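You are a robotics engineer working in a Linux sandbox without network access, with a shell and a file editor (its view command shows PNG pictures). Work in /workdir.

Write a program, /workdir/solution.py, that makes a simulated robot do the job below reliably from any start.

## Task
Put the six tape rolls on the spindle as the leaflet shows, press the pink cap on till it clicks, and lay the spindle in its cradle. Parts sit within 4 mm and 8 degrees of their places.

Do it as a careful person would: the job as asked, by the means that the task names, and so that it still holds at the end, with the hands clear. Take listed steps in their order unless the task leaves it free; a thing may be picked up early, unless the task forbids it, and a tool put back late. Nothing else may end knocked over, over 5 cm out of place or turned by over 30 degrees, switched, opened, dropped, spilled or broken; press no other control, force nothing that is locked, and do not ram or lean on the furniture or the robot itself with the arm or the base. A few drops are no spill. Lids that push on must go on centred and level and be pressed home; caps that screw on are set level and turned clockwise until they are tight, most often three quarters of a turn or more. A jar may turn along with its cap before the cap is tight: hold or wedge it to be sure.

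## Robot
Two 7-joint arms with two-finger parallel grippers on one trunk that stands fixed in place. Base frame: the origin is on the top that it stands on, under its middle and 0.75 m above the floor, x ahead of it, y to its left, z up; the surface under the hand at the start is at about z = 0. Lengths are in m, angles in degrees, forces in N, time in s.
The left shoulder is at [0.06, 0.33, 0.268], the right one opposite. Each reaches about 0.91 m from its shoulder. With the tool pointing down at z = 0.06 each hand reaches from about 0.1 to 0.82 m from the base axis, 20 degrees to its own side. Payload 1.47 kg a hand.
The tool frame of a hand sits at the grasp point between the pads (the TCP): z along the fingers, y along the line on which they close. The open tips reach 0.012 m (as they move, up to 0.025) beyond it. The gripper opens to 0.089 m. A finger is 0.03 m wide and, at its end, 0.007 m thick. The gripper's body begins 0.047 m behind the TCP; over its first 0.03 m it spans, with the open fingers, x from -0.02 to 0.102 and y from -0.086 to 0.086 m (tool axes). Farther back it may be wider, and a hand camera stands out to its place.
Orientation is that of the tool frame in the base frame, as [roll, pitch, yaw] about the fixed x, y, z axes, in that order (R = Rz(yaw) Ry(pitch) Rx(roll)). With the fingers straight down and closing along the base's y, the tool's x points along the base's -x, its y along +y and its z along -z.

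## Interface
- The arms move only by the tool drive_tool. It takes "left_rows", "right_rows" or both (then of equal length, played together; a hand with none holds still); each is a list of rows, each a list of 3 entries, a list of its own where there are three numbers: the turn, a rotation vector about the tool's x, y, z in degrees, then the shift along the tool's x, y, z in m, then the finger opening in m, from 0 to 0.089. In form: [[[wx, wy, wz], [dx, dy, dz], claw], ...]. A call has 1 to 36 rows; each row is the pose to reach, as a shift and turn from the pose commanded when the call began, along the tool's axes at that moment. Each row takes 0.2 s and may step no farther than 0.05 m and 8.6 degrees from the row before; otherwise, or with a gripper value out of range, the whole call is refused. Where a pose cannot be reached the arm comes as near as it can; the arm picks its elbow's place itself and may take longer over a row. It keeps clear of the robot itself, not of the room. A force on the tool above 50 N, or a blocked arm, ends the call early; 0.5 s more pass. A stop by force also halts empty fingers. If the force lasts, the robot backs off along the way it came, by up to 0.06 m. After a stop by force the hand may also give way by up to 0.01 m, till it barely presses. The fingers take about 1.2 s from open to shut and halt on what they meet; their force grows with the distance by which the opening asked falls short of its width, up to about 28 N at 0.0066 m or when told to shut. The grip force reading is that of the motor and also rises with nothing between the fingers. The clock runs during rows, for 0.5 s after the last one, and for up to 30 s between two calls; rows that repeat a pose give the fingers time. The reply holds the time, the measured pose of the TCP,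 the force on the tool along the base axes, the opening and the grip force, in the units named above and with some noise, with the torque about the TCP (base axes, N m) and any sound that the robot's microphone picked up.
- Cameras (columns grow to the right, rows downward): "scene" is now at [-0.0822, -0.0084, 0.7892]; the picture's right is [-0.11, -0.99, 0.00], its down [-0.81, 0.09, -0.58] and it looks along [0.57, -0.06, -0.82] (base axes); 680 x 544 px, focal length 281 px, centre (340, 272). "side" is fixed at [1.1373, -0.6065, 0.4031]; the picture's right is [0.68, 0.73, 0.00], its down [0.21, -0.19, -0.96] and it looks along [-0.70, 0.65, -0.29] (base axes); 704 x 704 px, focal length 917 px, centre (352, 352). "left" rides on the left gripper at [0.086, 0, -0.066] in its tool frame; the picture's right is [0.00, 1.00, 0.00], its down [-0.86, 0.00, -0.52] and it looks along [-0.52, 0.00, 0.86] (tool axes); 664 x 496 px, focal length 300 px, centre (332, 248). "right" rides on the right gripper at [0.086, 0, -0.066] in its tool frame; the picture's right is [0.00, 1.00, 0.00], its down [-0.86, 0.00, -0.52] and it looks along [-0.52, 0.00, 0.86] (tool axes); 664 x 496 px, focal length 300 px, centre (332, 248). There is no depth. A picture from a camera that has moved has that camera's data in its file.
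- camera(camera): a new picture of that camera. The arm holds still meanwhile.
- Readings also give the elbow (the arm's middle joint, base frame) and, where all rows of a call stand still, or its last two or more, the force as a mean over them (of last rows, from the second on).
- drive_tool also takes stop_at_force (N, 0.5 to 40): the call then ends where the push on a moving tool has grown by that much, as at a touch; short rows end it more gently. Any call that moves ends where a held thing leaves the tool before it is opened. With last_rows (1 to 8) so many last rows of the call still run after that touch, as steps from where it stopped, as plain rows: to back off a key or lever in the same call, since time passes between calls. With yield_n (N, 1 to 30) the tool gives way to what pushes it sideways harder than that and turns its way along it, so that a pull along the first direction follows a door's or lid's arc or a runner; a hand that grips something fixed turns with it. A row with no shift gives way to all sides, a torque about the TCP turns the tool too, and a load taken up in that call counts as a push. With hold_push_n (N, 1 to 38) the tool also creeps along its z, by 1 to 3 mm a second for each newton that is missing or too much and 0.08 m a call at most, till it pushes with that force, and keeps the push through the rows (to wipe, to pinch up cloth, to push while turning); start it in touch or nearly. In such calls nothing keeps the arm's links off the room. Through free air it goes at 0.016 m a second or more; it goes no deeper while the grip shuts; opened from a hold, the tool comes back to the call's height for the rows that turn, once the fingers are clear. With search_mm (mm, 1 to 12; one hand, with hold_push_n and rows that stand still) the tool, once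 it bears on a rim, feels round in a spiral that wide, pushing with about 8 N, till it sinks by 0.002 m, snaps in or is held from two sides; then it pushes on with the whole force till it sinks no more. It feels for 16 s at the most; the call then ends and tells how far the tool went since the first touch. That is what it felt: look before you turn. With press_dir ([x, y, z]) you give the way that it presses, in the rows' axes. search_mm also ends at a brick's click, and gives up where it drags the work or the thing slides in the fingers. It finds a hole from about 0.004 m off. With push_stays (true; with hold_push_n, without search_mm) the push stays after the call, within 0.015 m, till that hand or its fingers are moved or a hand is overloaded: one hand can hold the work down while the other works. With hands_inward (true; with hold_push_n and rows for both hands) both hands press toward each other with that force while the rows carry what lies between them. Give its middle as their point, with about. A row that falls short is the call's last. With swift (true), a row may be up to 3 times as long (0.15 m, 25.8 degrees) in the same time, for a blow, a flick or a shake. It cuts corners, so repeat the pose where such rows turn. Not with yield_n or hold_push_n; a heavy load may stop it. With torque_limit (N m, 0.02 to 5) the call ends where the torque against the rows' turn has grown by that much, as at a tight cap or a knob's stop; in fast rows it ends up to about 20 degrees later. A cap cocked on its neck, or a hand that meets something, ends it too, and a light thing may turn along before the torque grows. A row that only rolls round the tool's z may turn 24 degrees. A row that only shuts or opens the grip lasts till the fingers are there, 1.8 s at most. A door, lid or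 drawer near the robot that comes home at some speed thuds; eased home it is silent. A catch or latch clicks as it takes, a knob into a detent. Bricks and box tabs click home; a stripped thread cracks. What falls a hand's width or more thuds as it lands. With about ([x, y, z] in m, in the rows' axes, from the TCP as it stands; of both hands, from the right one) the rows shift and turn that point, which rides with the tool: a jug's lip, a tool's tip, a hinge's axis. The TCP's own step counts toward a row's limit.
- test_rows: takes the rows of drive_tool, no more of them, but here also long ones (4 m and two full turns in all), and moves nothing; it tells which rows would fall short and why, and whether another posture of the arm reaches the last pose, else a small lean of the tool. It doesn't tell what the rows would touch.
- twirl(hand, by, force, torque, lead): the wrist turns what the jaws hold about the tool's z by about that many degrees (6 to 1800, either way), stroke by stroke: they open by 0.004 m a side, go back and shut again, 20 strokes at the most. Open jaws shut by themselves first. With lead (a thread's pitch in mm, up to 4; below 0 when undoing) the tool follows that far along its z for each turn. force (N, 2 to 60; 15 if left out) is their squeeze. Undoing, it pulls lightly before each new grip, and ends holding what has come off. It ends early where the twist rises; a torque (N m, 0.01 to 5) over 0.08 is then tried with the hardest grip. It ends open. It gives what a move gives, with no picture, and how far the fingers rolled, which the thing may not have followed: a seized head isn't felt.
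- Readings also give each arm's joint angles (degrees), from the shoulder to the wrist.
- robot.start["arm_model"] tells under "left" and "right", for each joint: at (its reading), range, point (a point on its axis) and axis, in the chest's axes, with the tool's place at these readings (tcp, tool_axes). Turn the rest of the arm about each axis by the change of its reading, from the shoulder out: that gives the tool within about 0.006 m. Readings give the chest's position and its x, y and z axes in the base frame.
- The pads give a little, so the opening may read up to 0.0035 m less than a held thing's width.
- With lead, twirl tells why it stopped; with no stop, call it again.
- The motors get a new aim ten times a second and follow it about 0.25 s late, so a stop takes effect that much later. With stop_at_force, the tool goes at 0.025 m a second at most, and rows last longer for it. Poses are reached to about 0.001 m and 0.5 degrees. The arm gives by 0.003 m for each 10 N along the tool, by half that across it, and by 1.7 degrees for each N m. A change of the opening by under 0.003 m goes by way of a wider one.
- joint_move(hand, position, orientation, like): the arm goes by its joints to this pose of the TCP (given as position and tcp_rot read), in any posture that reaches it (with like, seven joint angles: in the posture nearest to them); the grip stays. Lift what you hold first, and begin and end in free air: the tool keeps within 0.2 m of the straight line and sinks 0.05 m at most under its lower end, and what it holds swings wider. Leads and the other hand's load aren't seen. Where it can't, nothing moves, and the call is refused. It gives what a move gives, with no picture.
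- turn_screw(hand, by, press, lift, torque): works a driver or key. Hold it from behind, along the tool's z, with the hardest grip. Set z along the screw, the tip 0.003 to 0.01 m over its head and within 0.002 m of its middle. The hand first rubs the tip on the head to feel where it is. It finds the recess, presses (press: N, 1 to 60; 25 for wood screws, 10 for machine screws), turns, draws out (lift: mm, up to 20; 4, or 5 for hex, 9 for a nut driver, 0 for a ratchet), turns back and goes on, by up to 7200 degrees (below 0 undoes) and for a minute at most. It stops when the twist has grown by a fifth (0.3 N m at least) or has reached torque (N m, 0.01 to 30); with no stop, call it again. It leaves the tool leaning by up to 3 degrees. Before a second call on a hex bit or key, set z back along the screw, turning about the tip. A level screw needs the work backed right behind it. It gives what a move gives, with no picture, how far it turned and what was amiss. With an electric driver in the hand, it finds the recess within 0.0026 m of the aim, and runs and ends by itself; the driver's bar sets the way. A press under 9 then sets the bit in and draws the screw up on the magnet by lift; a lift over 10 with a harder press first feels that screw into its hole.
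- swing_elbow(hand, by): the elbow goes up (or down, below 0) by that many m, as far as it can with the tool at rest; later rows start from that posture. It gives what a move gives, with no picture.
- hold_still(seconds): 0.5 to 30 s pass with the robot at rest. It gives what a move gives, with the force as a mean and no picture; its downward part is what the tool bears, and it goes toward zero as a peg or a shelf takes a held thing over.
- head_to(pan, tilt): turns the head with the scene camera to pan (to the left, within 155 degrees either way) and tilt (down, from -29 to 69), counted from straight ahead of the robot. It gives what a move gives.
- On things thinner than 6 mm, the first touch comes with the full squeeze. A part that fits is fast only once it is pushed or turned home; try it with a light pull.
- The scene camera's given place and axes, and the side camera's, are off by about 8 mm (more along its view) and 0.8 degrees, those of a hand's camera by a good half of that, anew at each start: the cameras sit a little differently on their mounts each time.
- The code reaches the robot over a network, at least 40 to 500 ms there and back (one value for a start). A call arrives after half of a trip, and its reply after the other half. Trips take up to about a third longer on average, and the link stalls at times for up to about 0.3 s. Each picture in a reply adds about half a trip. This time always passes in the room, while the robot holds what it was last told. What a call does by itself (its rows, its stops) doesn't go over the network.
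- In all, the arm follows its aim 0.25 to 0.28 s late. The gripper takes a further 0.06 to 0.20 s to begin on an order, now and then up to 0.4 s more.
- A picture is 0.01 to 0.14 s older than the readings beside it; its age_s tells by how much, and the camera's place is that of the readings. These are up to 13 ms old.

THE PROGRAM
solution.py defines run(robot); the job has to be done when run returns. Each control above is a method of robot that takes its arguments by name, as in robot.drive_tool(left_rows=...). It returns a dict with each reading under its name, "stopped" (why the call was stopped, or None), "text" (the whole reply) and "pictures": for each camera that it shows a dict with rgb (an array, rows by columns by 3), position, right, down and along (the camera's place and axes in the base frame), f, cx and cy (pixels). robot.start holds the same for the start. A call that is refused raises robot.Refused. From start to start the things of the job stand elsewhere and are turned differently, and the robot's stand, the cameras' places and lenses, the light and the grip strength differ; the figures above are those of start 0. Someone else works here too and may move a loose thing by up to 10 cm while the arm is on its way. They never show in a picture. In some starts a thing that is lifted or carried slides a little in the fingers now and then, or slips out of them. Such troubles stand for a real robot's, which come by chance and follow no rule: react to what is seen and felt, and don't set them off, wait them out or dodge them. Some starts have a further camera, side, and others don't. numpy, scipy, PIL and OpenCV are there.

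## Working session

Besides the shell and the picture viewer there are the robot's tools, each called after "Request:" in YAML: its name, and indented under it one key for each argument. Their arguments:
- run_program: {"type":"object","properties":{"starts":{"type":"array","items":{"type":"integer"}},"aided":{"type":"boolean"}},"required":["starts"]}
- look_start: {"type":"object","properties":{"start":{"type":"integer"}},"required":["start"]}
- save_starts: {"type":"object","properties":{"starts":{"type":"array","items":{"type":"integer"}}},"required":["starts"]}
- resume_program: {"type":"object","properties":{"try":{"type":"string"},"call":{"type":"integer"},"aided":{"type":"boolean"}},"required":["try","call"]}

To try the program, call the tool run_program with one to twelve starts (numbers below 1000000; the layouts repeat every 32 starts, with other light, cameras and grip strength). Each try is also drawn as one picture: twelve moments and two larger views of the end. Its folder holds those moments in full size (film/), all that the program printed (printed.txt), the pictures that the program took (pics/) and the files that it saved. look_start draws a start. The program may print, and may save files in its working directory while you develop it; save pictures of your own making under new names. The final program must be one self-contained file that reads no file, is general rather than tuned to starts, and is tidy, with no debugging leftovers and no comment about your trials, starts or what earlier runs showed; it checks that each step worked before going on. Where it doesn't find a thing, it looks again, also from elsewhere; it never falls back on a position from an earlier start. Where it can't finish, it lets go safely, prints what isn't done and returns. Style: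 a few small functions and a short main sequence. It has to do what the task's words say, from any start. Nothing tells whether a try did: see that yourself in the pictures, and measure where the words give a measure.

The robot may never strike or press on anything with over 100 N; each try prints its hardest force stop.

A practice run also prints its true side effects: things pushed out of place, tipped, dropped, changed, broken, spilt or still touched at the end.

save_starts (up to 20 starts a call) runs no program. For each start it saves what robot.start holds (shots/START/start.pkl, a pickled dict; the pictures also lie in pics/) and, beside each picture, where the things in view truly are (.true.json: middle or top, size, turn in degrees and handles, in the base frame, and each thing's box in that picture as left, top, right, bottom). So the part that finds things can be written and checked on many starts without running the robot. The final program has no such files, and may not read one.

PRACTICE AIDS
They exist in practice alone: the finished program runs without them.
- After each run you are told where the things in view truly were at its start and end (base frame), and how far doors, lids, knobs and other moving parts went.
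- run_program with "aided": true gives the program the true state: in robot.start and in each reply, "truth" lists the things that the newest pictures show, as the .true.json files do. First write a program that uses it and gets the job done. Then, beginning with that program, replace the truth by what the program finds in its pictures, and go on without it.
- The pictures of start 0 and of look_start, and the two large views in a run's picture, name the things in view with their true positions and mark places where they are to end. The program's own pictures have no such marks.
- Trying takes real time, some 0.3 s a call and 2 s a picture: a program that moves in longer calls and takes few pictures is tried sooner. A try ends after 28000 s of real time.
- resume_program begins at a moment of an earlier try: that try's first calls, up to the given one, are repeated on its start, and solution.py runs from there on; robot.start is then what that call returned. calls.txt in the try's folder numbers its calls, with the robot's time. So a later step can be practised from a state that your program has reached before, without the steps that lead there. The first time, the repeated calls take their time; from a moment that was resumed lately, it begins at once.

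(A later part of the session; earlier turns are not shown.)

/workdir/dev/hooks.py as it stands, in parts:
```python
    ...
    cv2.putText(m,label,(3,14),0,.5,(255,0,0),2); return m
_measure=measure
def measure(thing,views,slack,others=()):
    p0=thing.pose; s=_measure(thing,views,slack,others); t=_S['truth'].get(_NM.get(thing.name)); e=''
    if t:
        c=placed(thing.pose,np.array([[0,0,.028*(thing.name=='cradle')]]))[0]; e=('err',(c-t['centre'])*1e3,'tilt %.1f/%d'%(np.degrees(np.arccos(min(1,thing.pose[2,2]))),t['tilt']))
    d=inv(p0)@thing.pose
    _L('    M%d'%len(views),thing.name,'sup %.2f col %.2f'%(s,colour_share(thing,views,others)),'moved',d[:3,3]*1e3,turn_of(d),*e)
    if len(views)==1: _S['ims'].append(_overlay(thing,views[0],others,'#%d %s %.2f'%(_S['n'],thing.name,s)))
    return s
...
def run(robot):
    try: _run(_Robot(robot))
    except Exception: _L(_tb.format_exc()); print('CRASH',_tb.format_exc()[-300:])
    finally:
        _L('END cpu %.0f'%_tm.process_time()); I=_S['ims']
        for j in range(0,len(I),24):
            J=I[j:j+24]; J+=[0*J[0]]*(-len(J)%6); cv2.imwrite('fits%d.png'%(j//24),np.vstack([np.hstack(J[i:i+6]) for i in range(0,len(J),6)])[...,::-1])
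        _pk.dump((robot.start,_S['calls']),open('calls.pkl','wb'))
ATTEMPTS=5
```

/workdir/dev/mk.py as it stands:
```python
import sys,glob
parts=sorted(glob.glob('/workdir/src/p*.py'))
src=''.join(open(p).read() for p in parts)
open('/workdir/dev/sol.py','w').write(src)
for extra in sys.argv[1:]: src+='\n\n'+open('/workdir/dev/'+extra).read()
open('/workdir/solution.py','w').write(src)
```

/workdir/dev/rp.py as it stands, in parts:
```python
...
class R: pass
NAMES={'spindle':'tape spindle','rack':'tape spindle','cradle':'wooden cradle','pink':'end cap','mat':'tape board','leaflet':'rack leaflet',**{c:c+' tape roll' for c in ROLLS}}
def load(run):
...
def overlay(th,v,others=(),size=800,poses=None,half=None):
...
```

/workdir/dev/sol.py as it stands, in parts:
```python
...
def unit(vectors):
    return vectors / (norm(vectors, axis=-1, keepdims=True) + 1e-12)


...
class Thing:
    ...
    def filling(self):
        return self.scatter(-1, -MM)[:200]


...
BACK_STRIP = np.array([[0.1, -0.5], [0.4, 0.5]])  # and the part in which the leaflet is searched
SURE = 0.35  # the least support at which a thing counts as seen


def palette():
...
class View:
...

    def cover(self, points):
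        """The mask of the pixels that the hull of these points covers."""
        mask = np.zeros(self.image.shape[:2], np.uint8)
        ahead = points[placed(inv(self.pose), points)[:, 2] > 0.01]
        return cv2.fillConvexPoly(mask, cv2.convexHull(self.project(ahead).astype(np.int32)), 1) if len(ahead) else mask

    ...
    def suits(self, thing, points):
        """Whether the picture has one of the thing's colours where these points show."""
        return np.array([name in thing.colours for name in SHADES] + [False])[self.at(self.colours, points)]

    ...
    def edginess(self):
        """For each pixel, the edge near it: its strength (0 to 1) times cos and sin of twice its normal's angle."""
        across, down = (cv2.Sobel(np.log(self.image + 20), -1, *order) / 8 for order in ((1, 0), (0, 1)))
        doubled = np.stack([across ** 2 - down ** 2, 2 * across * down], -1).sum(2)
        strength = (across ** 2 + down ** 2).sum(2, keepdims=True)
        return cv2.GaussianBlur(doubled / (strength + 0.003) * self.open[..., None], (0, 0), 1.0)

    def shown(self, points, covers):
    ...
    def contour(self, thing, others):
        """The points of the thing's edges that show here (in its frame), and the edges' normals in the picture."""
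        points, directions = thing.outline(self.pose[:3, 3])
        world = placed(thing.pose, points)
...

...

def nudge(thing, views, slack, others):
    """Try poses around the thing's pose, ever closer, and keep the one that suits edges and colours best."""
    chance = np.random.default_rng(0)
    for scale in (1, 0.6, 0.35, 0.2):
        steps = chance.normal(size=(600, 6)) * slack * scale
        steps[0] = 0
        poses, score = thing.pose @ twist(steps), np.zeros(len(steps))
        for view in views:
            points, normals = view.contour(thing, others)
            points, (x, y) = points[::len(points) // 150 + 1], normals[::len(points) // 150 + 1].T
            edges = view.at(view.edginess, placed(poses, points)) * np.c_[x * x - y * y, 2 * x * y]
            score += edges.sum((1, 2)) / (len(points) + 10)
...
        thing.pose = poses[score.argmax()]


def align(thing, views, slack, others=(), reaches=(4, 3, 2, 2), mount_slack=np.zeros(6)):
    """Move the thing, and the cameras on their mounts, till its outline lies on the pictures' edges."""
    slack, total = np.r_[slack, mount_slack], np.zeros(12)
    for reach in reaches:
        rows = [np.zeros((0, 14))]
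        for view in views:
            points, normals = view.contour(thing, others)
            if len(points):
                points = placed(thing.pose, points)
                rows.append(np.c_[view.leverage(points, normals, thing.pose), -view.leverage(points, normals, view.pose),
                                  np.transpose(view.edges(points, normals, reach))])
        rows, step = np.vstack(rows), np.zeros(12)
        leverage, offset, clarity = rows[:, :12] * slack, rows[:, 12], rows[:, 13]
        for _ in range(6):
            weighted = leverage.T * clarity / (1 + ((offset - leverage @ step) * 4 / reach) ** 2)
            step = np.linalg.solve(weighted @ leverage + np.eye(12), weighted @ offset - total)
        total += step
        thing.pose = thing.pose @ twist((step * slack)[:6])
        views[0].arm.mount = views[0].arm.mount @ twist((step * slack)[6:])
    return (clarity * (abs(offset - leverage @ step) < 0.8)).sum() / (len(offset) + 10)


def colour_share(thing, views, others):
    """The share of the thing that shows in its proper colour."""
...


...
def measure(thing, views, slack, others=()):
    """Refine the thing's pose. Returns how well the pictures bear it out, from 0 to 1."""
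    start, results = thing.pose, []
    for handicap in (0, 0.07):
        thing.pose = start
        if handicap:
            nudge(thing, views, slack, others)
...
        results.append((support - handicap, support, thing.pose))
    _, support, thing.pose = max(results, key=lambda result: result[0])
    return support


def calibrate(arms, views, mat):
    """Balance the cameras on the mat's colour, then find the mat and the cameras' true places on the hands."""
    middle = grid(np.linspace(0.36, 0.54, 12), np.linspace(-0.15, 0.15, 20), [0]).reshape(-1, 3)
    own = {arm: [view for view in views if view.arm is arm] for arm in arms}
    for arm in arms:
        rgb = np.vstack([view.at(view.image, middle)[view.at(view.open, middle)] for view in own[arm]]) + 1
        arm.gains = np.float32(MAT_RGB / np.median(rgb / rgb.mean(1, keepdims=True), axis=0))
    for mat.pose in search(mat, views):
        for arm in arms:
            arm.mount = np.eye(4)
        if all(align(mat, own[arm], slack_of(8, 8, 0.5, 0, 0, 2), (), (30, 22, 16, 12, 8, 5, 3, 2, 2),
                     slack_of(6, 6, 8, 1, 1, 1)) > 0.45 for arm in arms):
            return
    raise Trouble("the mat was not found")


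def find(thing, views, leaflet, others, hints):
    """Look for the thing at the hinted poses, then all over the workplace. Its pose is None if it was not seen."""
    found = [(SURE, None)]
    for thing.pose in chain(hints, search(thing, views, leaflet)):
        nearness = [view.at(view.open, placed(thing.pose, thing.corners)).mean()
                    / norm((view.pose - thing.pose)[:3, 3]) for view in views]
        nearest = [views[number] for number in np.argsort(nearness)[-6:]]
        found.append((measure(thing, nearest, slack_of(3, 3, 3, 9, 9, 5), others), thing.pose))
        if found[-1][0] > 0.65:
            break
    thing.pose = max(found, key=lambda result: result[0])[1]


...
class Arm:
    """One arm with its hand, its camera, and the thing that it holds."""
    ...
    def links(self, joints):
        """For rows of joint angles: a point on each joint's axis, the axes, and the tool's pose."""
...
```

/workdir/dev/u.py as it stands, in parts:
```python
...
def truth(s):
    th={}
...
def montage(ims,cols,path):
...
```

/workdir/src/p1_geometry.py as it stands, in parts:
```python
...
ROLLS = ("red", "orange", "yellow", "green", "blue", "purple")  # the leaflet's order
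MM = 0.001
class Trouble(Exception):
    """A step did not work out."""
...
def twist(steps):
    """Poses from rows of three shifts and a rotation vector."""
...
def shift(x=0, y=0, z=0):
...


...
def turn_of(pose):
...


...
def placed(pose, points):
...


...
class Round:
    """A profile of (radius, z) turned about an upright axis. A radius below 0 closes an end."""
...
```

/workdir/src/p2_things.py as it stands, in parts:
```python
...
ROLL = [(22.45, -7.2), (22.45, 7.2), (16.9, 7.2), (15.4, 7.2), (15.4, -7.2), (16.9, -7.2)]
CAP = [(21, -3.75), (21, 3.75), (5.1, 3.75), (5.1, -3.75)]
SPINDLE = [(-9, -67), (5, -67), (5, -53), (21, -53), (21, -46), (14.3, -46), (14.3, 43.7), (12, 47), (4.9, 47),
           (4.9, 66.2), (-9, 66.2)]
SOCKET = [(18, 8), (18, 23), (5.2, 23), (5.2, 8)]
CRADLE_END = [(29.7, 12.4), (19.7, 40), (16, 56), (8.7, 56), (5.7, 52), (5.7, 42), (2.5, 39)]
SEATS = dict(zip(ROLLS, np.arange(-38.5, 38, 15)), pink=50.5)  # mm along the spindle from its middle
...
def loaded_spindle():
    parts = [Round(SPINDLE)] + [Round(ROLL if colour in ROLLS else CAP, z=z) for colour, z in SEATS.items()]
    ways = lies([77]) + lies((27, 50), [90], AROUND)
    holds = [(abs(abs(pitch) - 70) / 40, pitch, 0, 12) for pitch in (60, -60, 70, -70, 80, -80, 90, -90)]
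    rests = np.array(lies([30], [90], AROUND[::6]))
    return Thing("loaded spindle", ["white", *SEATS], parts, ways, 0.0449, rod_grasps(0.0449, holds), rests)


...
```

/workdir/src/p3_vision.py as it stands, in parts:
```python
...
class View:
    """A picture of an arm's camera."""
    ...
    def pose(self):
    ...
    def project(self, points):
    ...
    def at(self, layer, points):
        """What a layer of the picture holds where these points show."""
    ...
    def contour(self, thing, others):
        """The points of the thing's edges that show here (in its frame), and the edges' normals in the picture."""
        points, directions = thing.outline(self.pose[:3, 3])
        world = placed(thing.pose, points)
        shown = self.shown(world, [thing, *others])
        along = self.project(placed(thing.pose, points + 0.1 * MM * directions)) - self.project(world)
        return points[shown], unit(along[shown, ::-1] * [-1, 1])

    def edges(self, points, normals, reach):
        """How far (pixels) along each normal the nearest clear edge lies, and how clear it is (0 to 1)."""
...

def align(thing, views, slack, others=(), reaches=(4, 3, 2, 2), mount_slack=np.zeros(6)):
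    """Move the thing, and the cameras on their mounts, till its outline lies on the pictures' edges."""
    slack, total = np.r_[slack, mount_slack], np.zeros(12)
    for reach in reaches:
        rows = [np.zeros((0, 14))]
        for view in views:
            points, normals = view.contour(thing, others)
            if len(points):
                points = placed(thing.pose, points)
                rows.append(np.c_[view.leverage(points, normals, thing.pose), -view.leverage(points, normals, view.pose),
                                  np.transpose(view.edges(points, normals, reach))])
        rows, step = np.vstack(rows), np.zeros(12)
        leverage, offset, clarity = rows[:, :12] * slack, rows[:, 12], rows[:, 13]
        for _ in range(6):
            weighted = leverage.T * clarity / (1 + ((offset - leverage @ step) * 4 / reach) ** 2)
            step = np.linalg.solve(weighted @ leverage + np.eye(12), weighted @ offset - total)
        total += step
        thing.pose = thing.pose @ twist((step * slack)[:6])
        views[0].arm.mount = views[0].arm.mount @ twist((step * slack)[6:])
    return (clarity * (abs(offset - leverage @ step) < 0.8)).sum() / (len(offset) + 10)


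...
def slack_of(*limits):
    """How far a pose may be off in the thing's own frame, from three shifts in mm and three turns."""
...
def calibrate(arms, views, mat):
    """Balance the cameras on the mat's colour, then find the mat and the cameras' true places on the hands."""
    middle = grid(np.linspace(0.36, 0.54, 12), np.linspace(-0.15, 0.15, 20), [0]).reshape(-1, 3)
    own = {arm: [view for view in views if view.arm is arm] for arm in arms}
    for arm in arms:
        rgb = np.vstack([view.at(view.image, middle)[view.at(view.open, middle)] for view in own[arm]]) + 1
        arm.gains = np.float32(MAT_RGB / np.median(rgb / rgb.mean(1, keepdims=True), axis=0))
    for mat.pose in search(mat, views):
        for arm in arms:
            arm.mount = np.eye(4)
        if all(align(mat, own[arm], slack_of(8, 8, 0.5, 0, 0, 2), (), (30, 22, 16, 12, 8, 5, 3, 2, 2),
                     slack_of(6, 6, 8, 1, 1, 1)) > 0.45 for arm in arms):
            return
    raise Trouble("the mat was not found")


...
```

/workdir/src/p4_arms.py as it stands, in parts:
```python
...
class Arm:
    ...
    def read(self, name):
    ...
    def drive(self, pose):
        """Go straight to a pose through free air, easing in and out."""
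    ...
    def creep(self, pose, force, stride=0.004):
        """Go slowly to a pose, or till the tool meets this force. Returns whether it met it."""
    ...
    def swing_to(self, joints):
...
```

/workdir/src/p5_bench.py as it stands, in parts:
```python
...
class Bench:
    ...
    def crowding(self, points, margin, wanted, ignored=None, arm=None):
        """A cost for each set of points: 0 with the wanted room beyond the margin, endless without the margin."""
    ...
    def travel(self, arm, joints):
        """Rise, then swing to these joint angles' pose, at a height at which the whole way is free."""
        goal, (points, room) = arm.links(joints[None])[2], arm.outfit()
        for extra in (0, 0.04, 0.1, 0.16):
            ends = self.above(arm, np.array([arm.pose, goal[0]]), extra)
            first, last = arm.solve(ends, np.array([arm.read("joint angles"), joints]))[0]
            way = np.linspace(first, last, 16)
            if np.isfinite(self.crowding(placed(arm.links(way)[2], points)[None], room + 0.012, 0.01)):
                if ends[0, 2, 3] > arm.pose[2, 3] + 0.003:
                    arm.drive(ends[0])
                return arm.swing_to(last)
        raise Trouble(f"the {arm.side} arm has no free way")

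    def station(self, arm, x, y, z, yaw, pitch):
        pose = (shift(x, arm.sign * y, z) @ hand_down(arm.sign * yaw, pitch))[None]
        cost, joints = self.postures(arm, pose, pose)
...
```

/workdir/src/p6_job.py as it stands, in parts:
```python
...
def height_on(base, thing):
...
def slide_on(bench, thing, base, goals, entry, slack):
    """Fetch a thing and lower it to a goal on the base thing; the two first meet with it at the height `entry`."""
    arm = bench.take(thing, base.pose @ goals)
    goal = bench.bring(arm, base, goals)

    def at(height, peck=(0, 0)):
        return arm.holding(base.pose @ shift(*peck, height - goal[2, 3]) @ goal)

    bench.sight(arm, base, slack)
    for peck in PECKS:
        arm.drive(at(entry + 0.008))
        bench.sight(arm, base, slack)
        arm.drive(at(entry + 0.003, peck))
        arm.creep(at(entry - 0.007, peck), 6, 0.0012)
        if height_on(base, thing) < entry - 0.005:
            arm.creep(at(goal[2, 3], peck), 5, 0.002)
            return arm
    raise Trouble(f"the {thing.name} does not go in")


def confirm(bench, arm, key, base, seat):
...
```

View /workdir/pics/m.png

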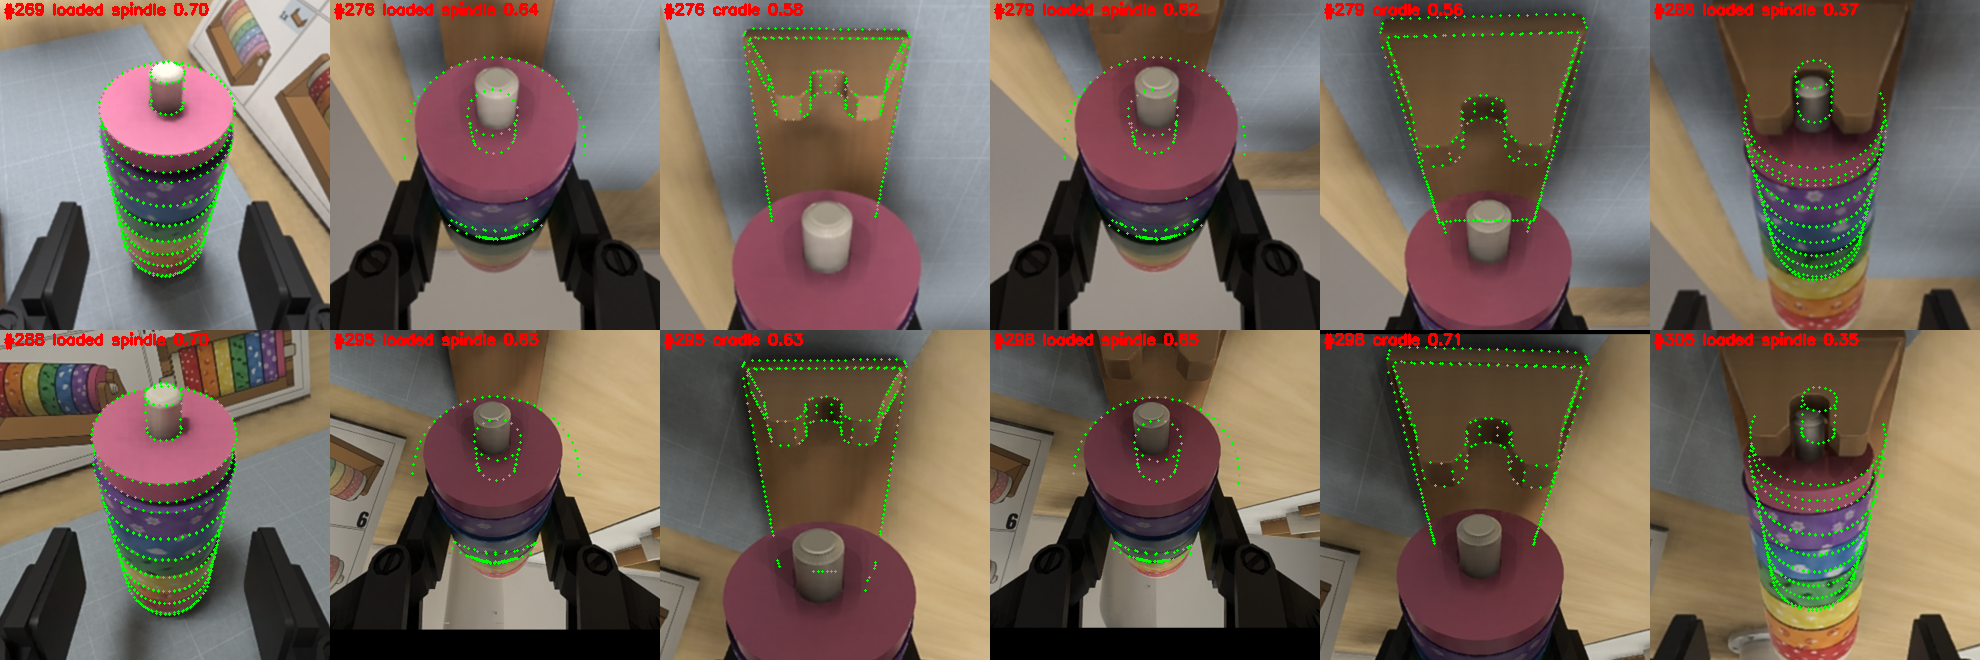

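```bash
cd /workdir/dev; cat > t6.py <<'EOF'
from rp import *
for run in sys.argv[1:]:
    st,calls=pickle.load(open(f'/workdir/runs/{run}/calls.pkl','rb')); r=R(); r.start=st; last=st
    for n,(name,k,rep) in enumerate(calls,1):
        if name=='joint_move':
            a=Arm(r,k['hand'],[]); q0=np.array(last[k['hand']+'_joint angles']); q1=np.array(k['like']); T=a.links(np.linspace(q0,q1,21))[2][:,:3,3]
            d=unit(T[-1]-T[0]); dev=norm((T-T[0])-np.outer((T-T[0])@d,d),axis=1).max(); sink=min(T[0,2],T[-1,2])-T[:,2].min()
            if isinstance(rep,str) or abs(q1-q0)[:6].max()>60: print(run,n,'REF' if isinstance(rep,str) else 'ok %.1fs'%(rep['t']-last['t']),q0.round().astype(int),q1.round().astype(int),'dev %.0f sink %.0f rise %.0f'%(dev*1e3,sink*1e3,(T[:,2].max()-max(T[0,2],T[-1,2]))*1e3),T[0]*1e3,T[-1]*1e3)
        if name!='camera' and not isinstance(rep,str): last=rep
EOF
python3 t6.py 012_start0 012_start8 012_start20 012_start6 | cut -c5-; grep -n "heard" ../runs/012_start*/dev.log | cut -c1-60,150-260
```

```text
start0 56 REF [ 28   2 -14 132  25  52  64] [  26    9  -19  137   77   84 -146] dev 41 sink 7 rise 0 [ 454.9 -170.3  128.7] [395.  -57.6 186.4]
start0 99 ok 33.0s [ 13 -20 -16 124  -6  75  -1] [ 18  -3 -33 148 -82  18 106] dev 77 sink 0 rise 0 [ 439.5 -369.7  300.1] [ 487.2 -441.7  111.6]
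start0 112 REF [ 13   0 -31 144 -73  16  95] [ 66  23   0 106 -44  95 -39] dev 105 sink 0 rise 0 [ 511.9 -467.5  123.9] [382.5 -25.7 191.3]
start0 114 ok 3.1s [ 13   0 -31 144 -73  16  95] [ 14 -20 -17 124  -6  75  -1] dev 65 sink 0 rise 0 [ 511.9 -467.5  123.9] [ 440. -370.  300.]
start0 365 ok 3.5s [ 14 -20 -17 124  -6  75   0] [  24    6  -19  130   60   81 -137] dev 16 sink 0 rise 0 [ 439.6 -369.5  299.5] [414.  -97.6 196.4]
start0 378 REF [  27    7  -12  133   66   73 -138] [ 46  16 -14 124  52  21 107] dev 31 sink 13 rise 0 [393.2 -48.2 166.7] [538.4 -18.  125. ]
start0 380 ok 3.8s [  27    7  -12  133   66   73 -138] [ 34 -23 -33 124 -13  76   6] dev 5 sink 0 rise 0 [393.2 -48.2 166.7] [ 440. -370.  300.]
start0 400 ok 7.0s [ 32 -22 -32 124 -12  76   5] [ 46  16 -14 124  53  21 107] dev 49 sink 0 rise 0 [ 439.8 -369.7  299.9] [538.2 -18.1 125.1]
start0 414 ok 2.8s [ 44  11 -13 130  54  20 104] [ 34 -23 -33 124 -13  76   6] dev 49 sink 0 rise 0 [521.2 -46.9 129. ] [ 440. -370.  300.]
start8 4 ok 3.6s [  82  -42  -47  125  -30   87 -135] [ 14 -20 -17 124  -6  75  -1] dev 22 sink 0 rise 17 [399.4 234.2 311.7] [440. 370. 300.]
start8 252 ok 14.3s [ 34  -5   5 129   1  57 -37] [30 47  0 53  5 89 30] dev 27 sink 0 rise 22 [392.6  59.8 192.3] [603.2  -4.  195.9]
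start8 265 ok 2.4s [30 44  0 55  5 90 30] [ 46  -6  -1 129 -15  58  98] dev 24 sink 0 rise 19 [593.8  -2.9 206.5] [391.8  60.9 201.4]
start8 280 ok 4.3s [ 14 -20 -16 124  -6  75  -1] [  34   15  -19  124   74   84 -138] dev 18 sink 0 rise 0 [ 440.  -368.5  299.4] [416.8  -2.5 199.4]
start8 293 REF [  34   18  -10  125   81   76 -142] [ 36  36   2  87  21  49 107] dev 37 sink 17 rise 0 [394.7  49.4 163.4] [548.8 117.1 127. ]
start8 295 ok 3.9s [  34   18  -10  125   81   76 -142] [ 34 -23 -33 124 -13  76   6] dev 7 sink 0 rise 0 [395.1  49.6 163.1] [ 440. -370.  300.]
start8 315 ok 7.3s [ 31 -23 -31 124 -12  76   4] [ 56  39 -24  85  40  55  97] dev 72 sink 0 rise 0 [ 439.8 -370.3  300.2] [548.7 117.1 127.5]
start20 261 ok 5.7s [ 48  -2   0 125   3  47 -15] [  31   12  -19  128   74   82 -139] dev 62 sink 40 rise 0 [386.9 -34.  210.8] [413.8  23.2 199.4]
start20 274 ok 3.5s [  32   16  -11  129   81   76 -143] [ 45  41  -1  74 -14  79 -41] dev 52 sink 23 rise 0 [395.7 -28.8 164.2] [517.  -44.7 126.9]
start20 287 ok 8.6s [ 52  65  -3  35 -20 106 -42] [ 14 -20 -17 124  -6  75  -1] dev 113 sink 0 rise 10 [516.1 -78.1 129.1] [440. 370. 300.]
start6 280 ok 3.5s [ 13 -20 -16 124  -6  75  -1] [  23   51   -4   65   51  117 -135] dev 41 sink 0 rise 0 [ 439.9 -370.3  300.3] [449.9  31.1 198.7]
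../runs/012_start0/dev.log:42:  #58 111.4 r joint  [ 440.1 -rd': 'thud'}
../runs/012_start0/dev.log:302:  #359 747.6 l drive {'stop_a]  y357 L112 stopped in row 8 (left hand): touch {'heard': 'snap'}
../runs/012_start20/dev.log:219:  #256 564.8 l drive {'stop_5]  y382 L112 stopped in row 12 (left hand): touch {'heard': 'snap'}
../runs/012_start6/dev.log:235:  #274 605.5 l drive {'stop_ay394 L58 stopped in row 11 (left hand): touch {'heard': 'snap'}
../runs/012_start8/dev.log:234:  #274 596.1 l drive {'stop_a]  y414 L84 stopped in row 7 (left hand): touch {'heard': 'snap'}
```

```bash
cd /workdir; cat > dev/ed.py <<'EOF'
def sub(p,*pairs):
    p='/workdir/'+p; s=open(p).read()
    for a,b in pairs:
        assert a in s,(p,a)
        s=s.replace(a,b)
    open(p,'w').write(s)
def between(p,a,b):
    s=open('/workdir/'+p).read(); i=s.index(a); return s[i:s.index(b,i)] if b else s[i:]
P1,P2,P3,P4,P5,P6=('src/p1_geometry.py','src/p2_things.py','src/p3_vision.py','src/p4_arms.py','src/p5_bench.py','src/p6_job.py')
EOF
cd dev; python3 - <<'EOF'
from ed import *
sub(P2,('''    parts = [Round(SPINDLE)] + [Round(ROLL if colour in ROLLS else CAP, z=z) for colour, z in SEATS.items()]
''',''),('["white", *SEATS], parts, ways','["white", *SEATS], [Round(RACK)], ways'),
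('SOCKET = [(18','''RACK = [*SPINDLE[:5], *((22.45, z) for z in range(-46, 45, 15)), (14, 44), (14, 46.8), (21, 46.8), (21, 54.2),
        (4.9, 54.2), *SPINDLE[-2:]]
SOCKET = [(18'''))
sub(P3,('''        shown = self.shown(world, [thing, *others])
''','''        shown = self.shown(world, [thing, *others])
        shown = shown[np.unique(self.project(world[shown]) // 2.5, axis=0, return_index=True)[1]]  # none twice
'''),
("others=(), reaches=(4, 3, 2, 2), mount_slack","others=(), reaches=(2, 1.2, 0.7, 0.4, 0), mount_slack"),
('''    for reach in reaches:
        rows = [np.zeros((0, 14))]
''','''    scale = np.median([view.focal * MM / norm((view.pose - thing.pose)[:3, 3]) for view in views])
    for reach in np.maximum(np.multiply(reaches, scale), 2):
        rows = [np.zeros((0, 14))]
'''),
('''till its outline lies on the pictures' edges."""''','''till its outline lies on edges within these reaches (mm)."""'''),
("(30, 22, 16, 12, 8, 5, 3, 2, 2)","(32, 24, 17, 13, 9, 5, 3, 2, 0)"))
sub(P5,(between(P5,'            if np.isfinite(self.crowding(placed(arm.links(way)','        raise Trouble(f"the {arm.side} arm has no'),
'''            if np.isfinite(self.crowding(placed(arm.links(way)[2], points)[None], room + 0.012, 0.01)):
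                if ends[0, 2, 3] > arm.pose[2, 3] + 0.003:
                    arm.drive(ends[0])
                with suppress(arm.robot.Refused):
                    for leg in np.linspace(first, last, int(abs(last - first).max() / 100) + 2)[1:]:
                        arm.swing_to(leg)
                    return
'''))
sub(P6,('''            arm.creep(at(goal[2, 3], peck), 5, 0.002)
            return arm
    raise Trouble(f"the {thing.name} does not go in")
''','''            arm.creep(at(goal[2, 3], peck), 5, 0.002)
            if height_on(base, thing) < goal[2, 3] + 0.005:
                return arm
    raise Trouble(f"the {thing.name} does not go in")
'''))
sub('dev/hooks.py',("_measure=measure\n","_measure=measure; _S['meas']=[]; _vinit=View.__init__\ndef _vi(s,*a): _vinit(s,*a); s.n=_S['n']\nView.__init__=_vi\n"),
("    d=inv(p0)@thing.pose\n","    d=inv(p0)@thing.pose; _S['meas'].append((thing.name,[v.n for v in views],p0,slack,[(o.name,o.pose) for o in others],thing.pose,s,t))\n"),
("        _pk.dump((robot.start","        _pk.dump(_S['meas'],open('meas.pkl','wb')); _pk.dump((robot.start"))
EOF
python3 mk.py hooks.py; cat > t3.py <<'EOF'
from rp import *
rng=np.random.default_rng(1)
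def frame(v,c,axis):
    z=unit(np.array(axis,float)); x=unit(np.cross(v.tool[:3,1],z)); P=shift(*c); P[:3,:3]=np.c_[x,np.cross(z,x),z]; return P
def test(k,n,slack,noise,axis=(0,0,1),flat=False):
    v=V[n]; t=v.truth[NAMES[k]]; s=th[k]; E=[]
    if k=='rack': axis=np.subtract(v.truth['end cap']['centre'],t['centre']) if 'end cap' in v.truth else axis
    P=frame(v,t['centre'],axis); t0=time.time()
    for i in range(6):
        s.pose=P@twist(rng.normal(size=6)*slack*noise*(i>0)); sup=measure(s,[v],slack); d=inv(P)@s.pose; E.append(np.r_[d[:3,3]*1e3,turn_of(d)[:2],sup*10])
        if i==0: ims.append(overlay(s,v,size=480))
    E=np.array(E); print(k,n,'first',E[0],'mean',E.mean(0),'sd',E.std(0),'%.1fs'%((time.time()-t0)/6))
ims=[]
for run,ns in(('012_start20',(269,276,279,286)),('012_start6',(288,295,298,305))):
    arms,V,th,calls=load(run); print([np.r_[a.mount[:3,3]*1e3,turn_of(a.mount)] for a in arms.values()],th['mat'].pose[:3,3]*1e3)
    for n in ns: test('rack',n,slack_of(4,.5,4,1,6,0),.5)
montage(ims,4,'/workdir/pics/m.png')
EOF
python3 t3.py
```

```text
[array([-1.3, -1.8, -3.6, -0.3,  0.1,  0.2]), array([ 0.2, -2.5, -0.9, -0.5,  0.3, -0.1])] [450.7 -40.2   0.4]
rack 269 first [ 2.1 -0.5  0.1  0.1 -0.1  6.8] mean [ 2.1 -0.7  0.3 -0.   0.1  6.8] sd [0.  0.1 0.1 0.1 0.1 0. ] 0.8s
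rack 276 first [ 0.9 -0.4  1.1  0.3 -0.5  5.4] mean [ 0.9 -0.3 -0.3  0.   0.   4.1] sd [0.3 0.2 1.9 0.3 2.2 0.8] 0.9s
rack 279 first [ 1.  -0.4  0.8  0.1 -0.3  5.6] mean [-0.7 -0.   0.5  0.4  3.6  3.7] sd [2.8 0.3 1.9 0.5 4.6 1. ] 0.7s
rack 286 first [-0.5 -0.3  0.4  0.1  0.3  6.4] mean [-0.6 -0.3  0.5  0.1 -0.   6. ] sd [0.4 0.  1.  0.1 0.5 0.3] 0.7s
[array([ 3.4,  3.4, -1.7, -0. , -0.1,  0.2]), array([ 2.9,  1.9,  1.5,  0.5, -0.2,  0. ])] [449.2  59.8  -0.1]
rack 288 first [-0.2 -0.5  0.5  0.3  0.2  6.7] mean [-0.3 -0.5  0.5  0.3  0.3  6.7] sd [0.1 0.1 0.  0.1 0.1 0.1] 0.8s
rack 295 first [-0.2  0.4 -1.2 -0.4  1.   5.9] mean [-0.   0.2 -1.2 -0.6  0.8  5.7] sd [0.4 0.4 0.1 0.5 0.4 0.4] 0.7s
rack 298 first [-0.   0.3 -0.9 -0.1  0.1  6.2] mean [-1.   0.2  0.1 -0.3  3.3  5.5] sd [3.4 0.3 1.4 0.4 6.1 0.8] 0.7s
rack 305 first [-2.  -0.2 -1.2 -0.3 -0.7  5.7] mean [-2.3 -0.3 -2.  -0.3 -0.6  5.6] sd [0.7 0.2 0.7 0.4 1.6 0.3] 0.8s
```

View /workdir/pics/m.png

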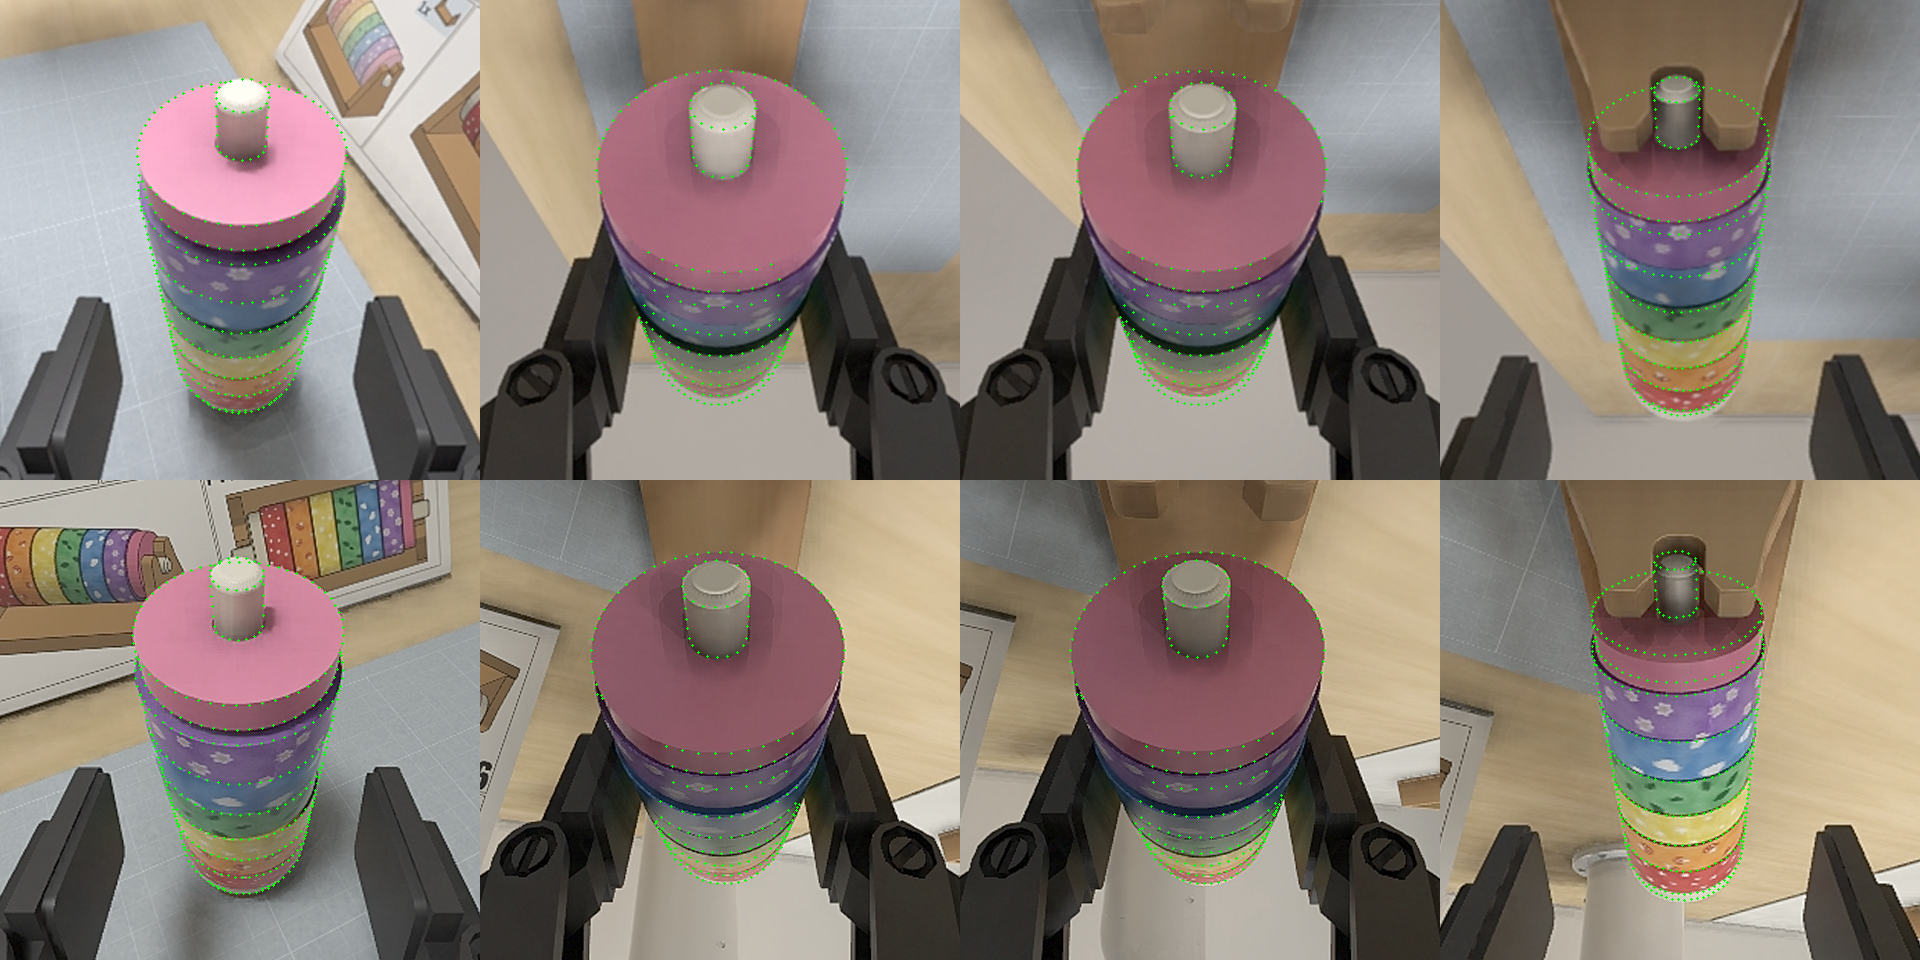

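```bash
cd /workdir/dev; python3 - <<'EOF'
from ed import *
sub(P3,(between(P3,'def nudge(','def align('),'''def nudge(thing, views, slack, others, chance):
    """Try poses around the thing's pose, ever closer, and keep the one that suits edges and colours best."""
    start, total = thing.pose, np.zeros(6)
    for spread in (1, 0.6, 0.35, 0.2):
        steps = total + chance.normal(size=(500, 6)) * spread * (slack > 0)
        steps[0] = total
        poses, score = start @ twist(steps * slack), -0.004 * (steps ** 2).sum(1)
        for view in views:
            points, normals = view.contour(thing, others)
            points, (x, y) = points[::len(points) // 150 + 1], normals[::len(points) // 150 + 1].T
            blur = max(1, spread * view.scale(thing))
            edginess = cv2.GaussianBlur(view.edginess, (0, 0), blur) * blur ** 0.5
            edges = view.at(edginess, placed(poses, points)) * np.c_[x * x - y * y, 2 * x * y]
            score += edges.sum((1, 2)) / (len(points) + 10)
            score += 0.5 * view.suits(thing, placed(poses, thing.filling[:80])).mean(1)
        total, thing.pose = steps[score.argmax()], poses[score.argmax()]


'''),
('''        return cv2.GaussianBlur(doubled / (strength + 0.003) * self.open[..., None], (0, 0), 1.0)
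''','''        return doubled / (strength + 0.003) * self.open[..., None]
'''),
('''    def cover(self, points):''','''    def scale(self, thing):
        """Pixels for each mm of the thing."""
        return self.focal * MM / norm((self.pose - thing.pose)[:3, 3])

    def cover(self, points):'''),
('''    scale = np.median([view.focal * MM / norm((view.pose - thing.pose)[:3, 3]) for view in views])
    for reach in np.maximum(np.multiply(reaches, scale), 2):''','''    for reach in np.maximum(np.median([view.scale(thing) for view in views]) * np.array(reaches), 2):'''),
(between(P3,'    start, results = thing.pose, []','def calibrate'),'''    start, chance, results = thing.pose, np.random.default_rng(0), []
    for trial in range(8 if len(views) == 1 else 2):
        thing.pose = start
        if trial:
            nudge(thing, views, slack, others, chance)
        support = align(thing, views, slack / 3, others) * min(1, colour_share(thing, views, others) / 0.4)
        results.append((support - (0.05 if trial else 0), support, thing.pose))
        _, support, thing.pose = max(results, key=lambda result: result[0])
        if trial and support > CLEARLY:
            break
    return support


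'''),
("SURE = 0.35  # the least support at which a thing counts as seen\n","SURE = 0.35  # the least support at which a thing counts as seen\nCLEARLY = 0.65  # and that at which no better fit is looked for\n"),
("found[-1][0] > 0.65","found[-1][0] > CLEARLY"),
('''        nearness = [view.at(view.open, placed(thing.pose, thing.corners)).mean()
                    / norm((view.pose - thing.pose)[:3, 3]) for view in views]
''','''        nearness = [view.at(view.open, placed(thing.pose, thing.corners)).mean() * view.scale(thing) for view in views]
'''))
EOF
python3 mk.py hooks.py; sed -i 's/slack_of(4,.5,4,1,6,0),.5)/slack_of(4,.5,4,1,6,0),1)/' t3.py; python3 t3.py
```

```text
[array([-1.3, -1.8, -3.6, -0.3,  0.1,  0.2]), array([ 0.2, -2.5, -0.9, -0.5,  0.3, -0.1])] [450.7 -40.2   0.4]
rack 269 first [ 2.1 -0.5  0.1  0.1 -0.1  6.8] mean [ 2.1 -0.6  0.2  0.   0.1  6.7] sd [0.  0.1 0.1 0.1 0.1 0.1] 1.7s
rack 276 first [ 0.9 -0.4  1.1  0.3 -0.5  5.4] mean [-1.4 -0.3 -1.3  0.2  4.6  4.5] sd [2.8 0.3 6.  0.5 5.9 0.7] 3.5s
rack 279 first [ 1.  -0.4  0.8  0.1 -0.3  5.6] mean [-0.  -0.5  0.8  0.   1.1  5.5] sd [2.3 0.1 0.  0.2 3.1 0.7] 3.0s
rack 286 first [-0.5 -0.3  0.4  0.1  0.3  6.4] mean [-0.7 -0.3  0.1  0.1  0.2  6.3] sd [0.1 0.  0.2 0.  0.1 0.1] 3.5s
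[array([ 3.4,  3.4, -1.7, -0. , -0.1,  0.2]), array([ 2.9,  1.9,  1.5,  0.5, -0.2,  0. ])] [449.2  59.8  -0.1]
rack 288 first [-0.2 -0.5  0.5  0.3  0.2  6.7] mean [-0.3 -0.5  0.5  0.3  0.3  6.7] sd [0.1 0.1 0.  0.1 0.1 0.1] 0.8s
rack 295 first [-0.2  0.4 -1.2 -0.4  1.   5.9] mean [-0.4  0.3 -1.2 -0.5  1.2  6.1] sd [0.1 0.2 0.  0.2 0.1 0.2] 3.7s
rack 298 first [-0.   0.3 -0.9 -0.1  0.1  6.2] mean [ 0.1  0.5 -0.9  0.  -0.1  6.3] sd [0.1 0.2 0.  0.2 0.1 0.2] 3.0s
rack 305 first [-2.  -0.2 -1.2 -0.3 -0.7  5.7] mean [-3.  -0.4 -2.2 -0.4 -1.1  6.1] sd [0.7 0.1 0.8 0.3 0.5 0.2] 3.8s
```

```bash
cd /workdir/dev; python3 off.py 0 3 8 13 2>&1 | tail; cat > st.py <<'EOF'
# summary of runs: supports/errors per thing, troubles, sounds, stops
import sys,glob,re,pickle,numpy as np,collections
np.set_printoptions(suppress=True,linewidth=200,precision=1)
S=collections.defaultdict(list)
for d in sorted(sum((glob.glob(f'/workdir/runs/{a}_start*') for a in sys.argv[1:]),[])):
    L=open(d+'/dev.log').read().split('\n'); ev=[]; step=''; pecks=collections.Counter()
    for l in L:
        if l.startswith('=='): step=' '.join(l.split()[1:-2])
        if 'TROUBLE' in l or 'REFUSED' in l or 'Error' in l: ev.append(f'[{step}] '+l.strip()[:70])
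        if 'heard' in l and 'snap' not in l: ev.append(f'[{step}] '+l.split()[0]+l[l.index('heard')+7:-1])
        if "'stop_at_force': 6}" in l: pecks[step]+=1
        m=re.match(r'    M(\d+) (.*) sup ([\d.]+)',l)
        if m: S[re.sub(r'\w+ roll','roll',m[2])+('1' if m[1]=='1' else 'N')].append((float(m[3]),d[-11:],step))
    mins=[int(x) for l in L for x in re.findall(r' L(-?\d+)',l)]; ys=[int(x) for l in L for x in re.findall(r' y(\d+)',l)]
    print(d[14:],L[-2],'leaflet',min(mins),'y',max(ys),{k:v for k,v in pecks.items() if v>1} or '')
    for e in ev: print('     ',e)
for k,v in sorted(S.items()):
    v.sort(); print(k,len(v),'median',v[len(v)//2][0],'lowest',[x[0] for x in v[:8]])
EOF
```

```text
008_start0 [array([-0.5, -3.8, -2.7, -0.4, -0. ,  0.2]), array([-1. , -0.9,  3.8,  0.1, -0. , -0. ])] mat err [ 0.5  0.4 -0.1]
Traceback (most recent call last):
  File "/workdir/dev/off.py", line 30, in <module>
    t=time.time(); f=find(th,V,things['leaflet']) if k!='leaflet' else [0,(find_leaflet(th,V),)]
                     ~~~~^^^^^^^^^^^^^^^^^^^^^^^^
TypeError: find() missing 2 required positional arguments: 'others' and 'hints'
```

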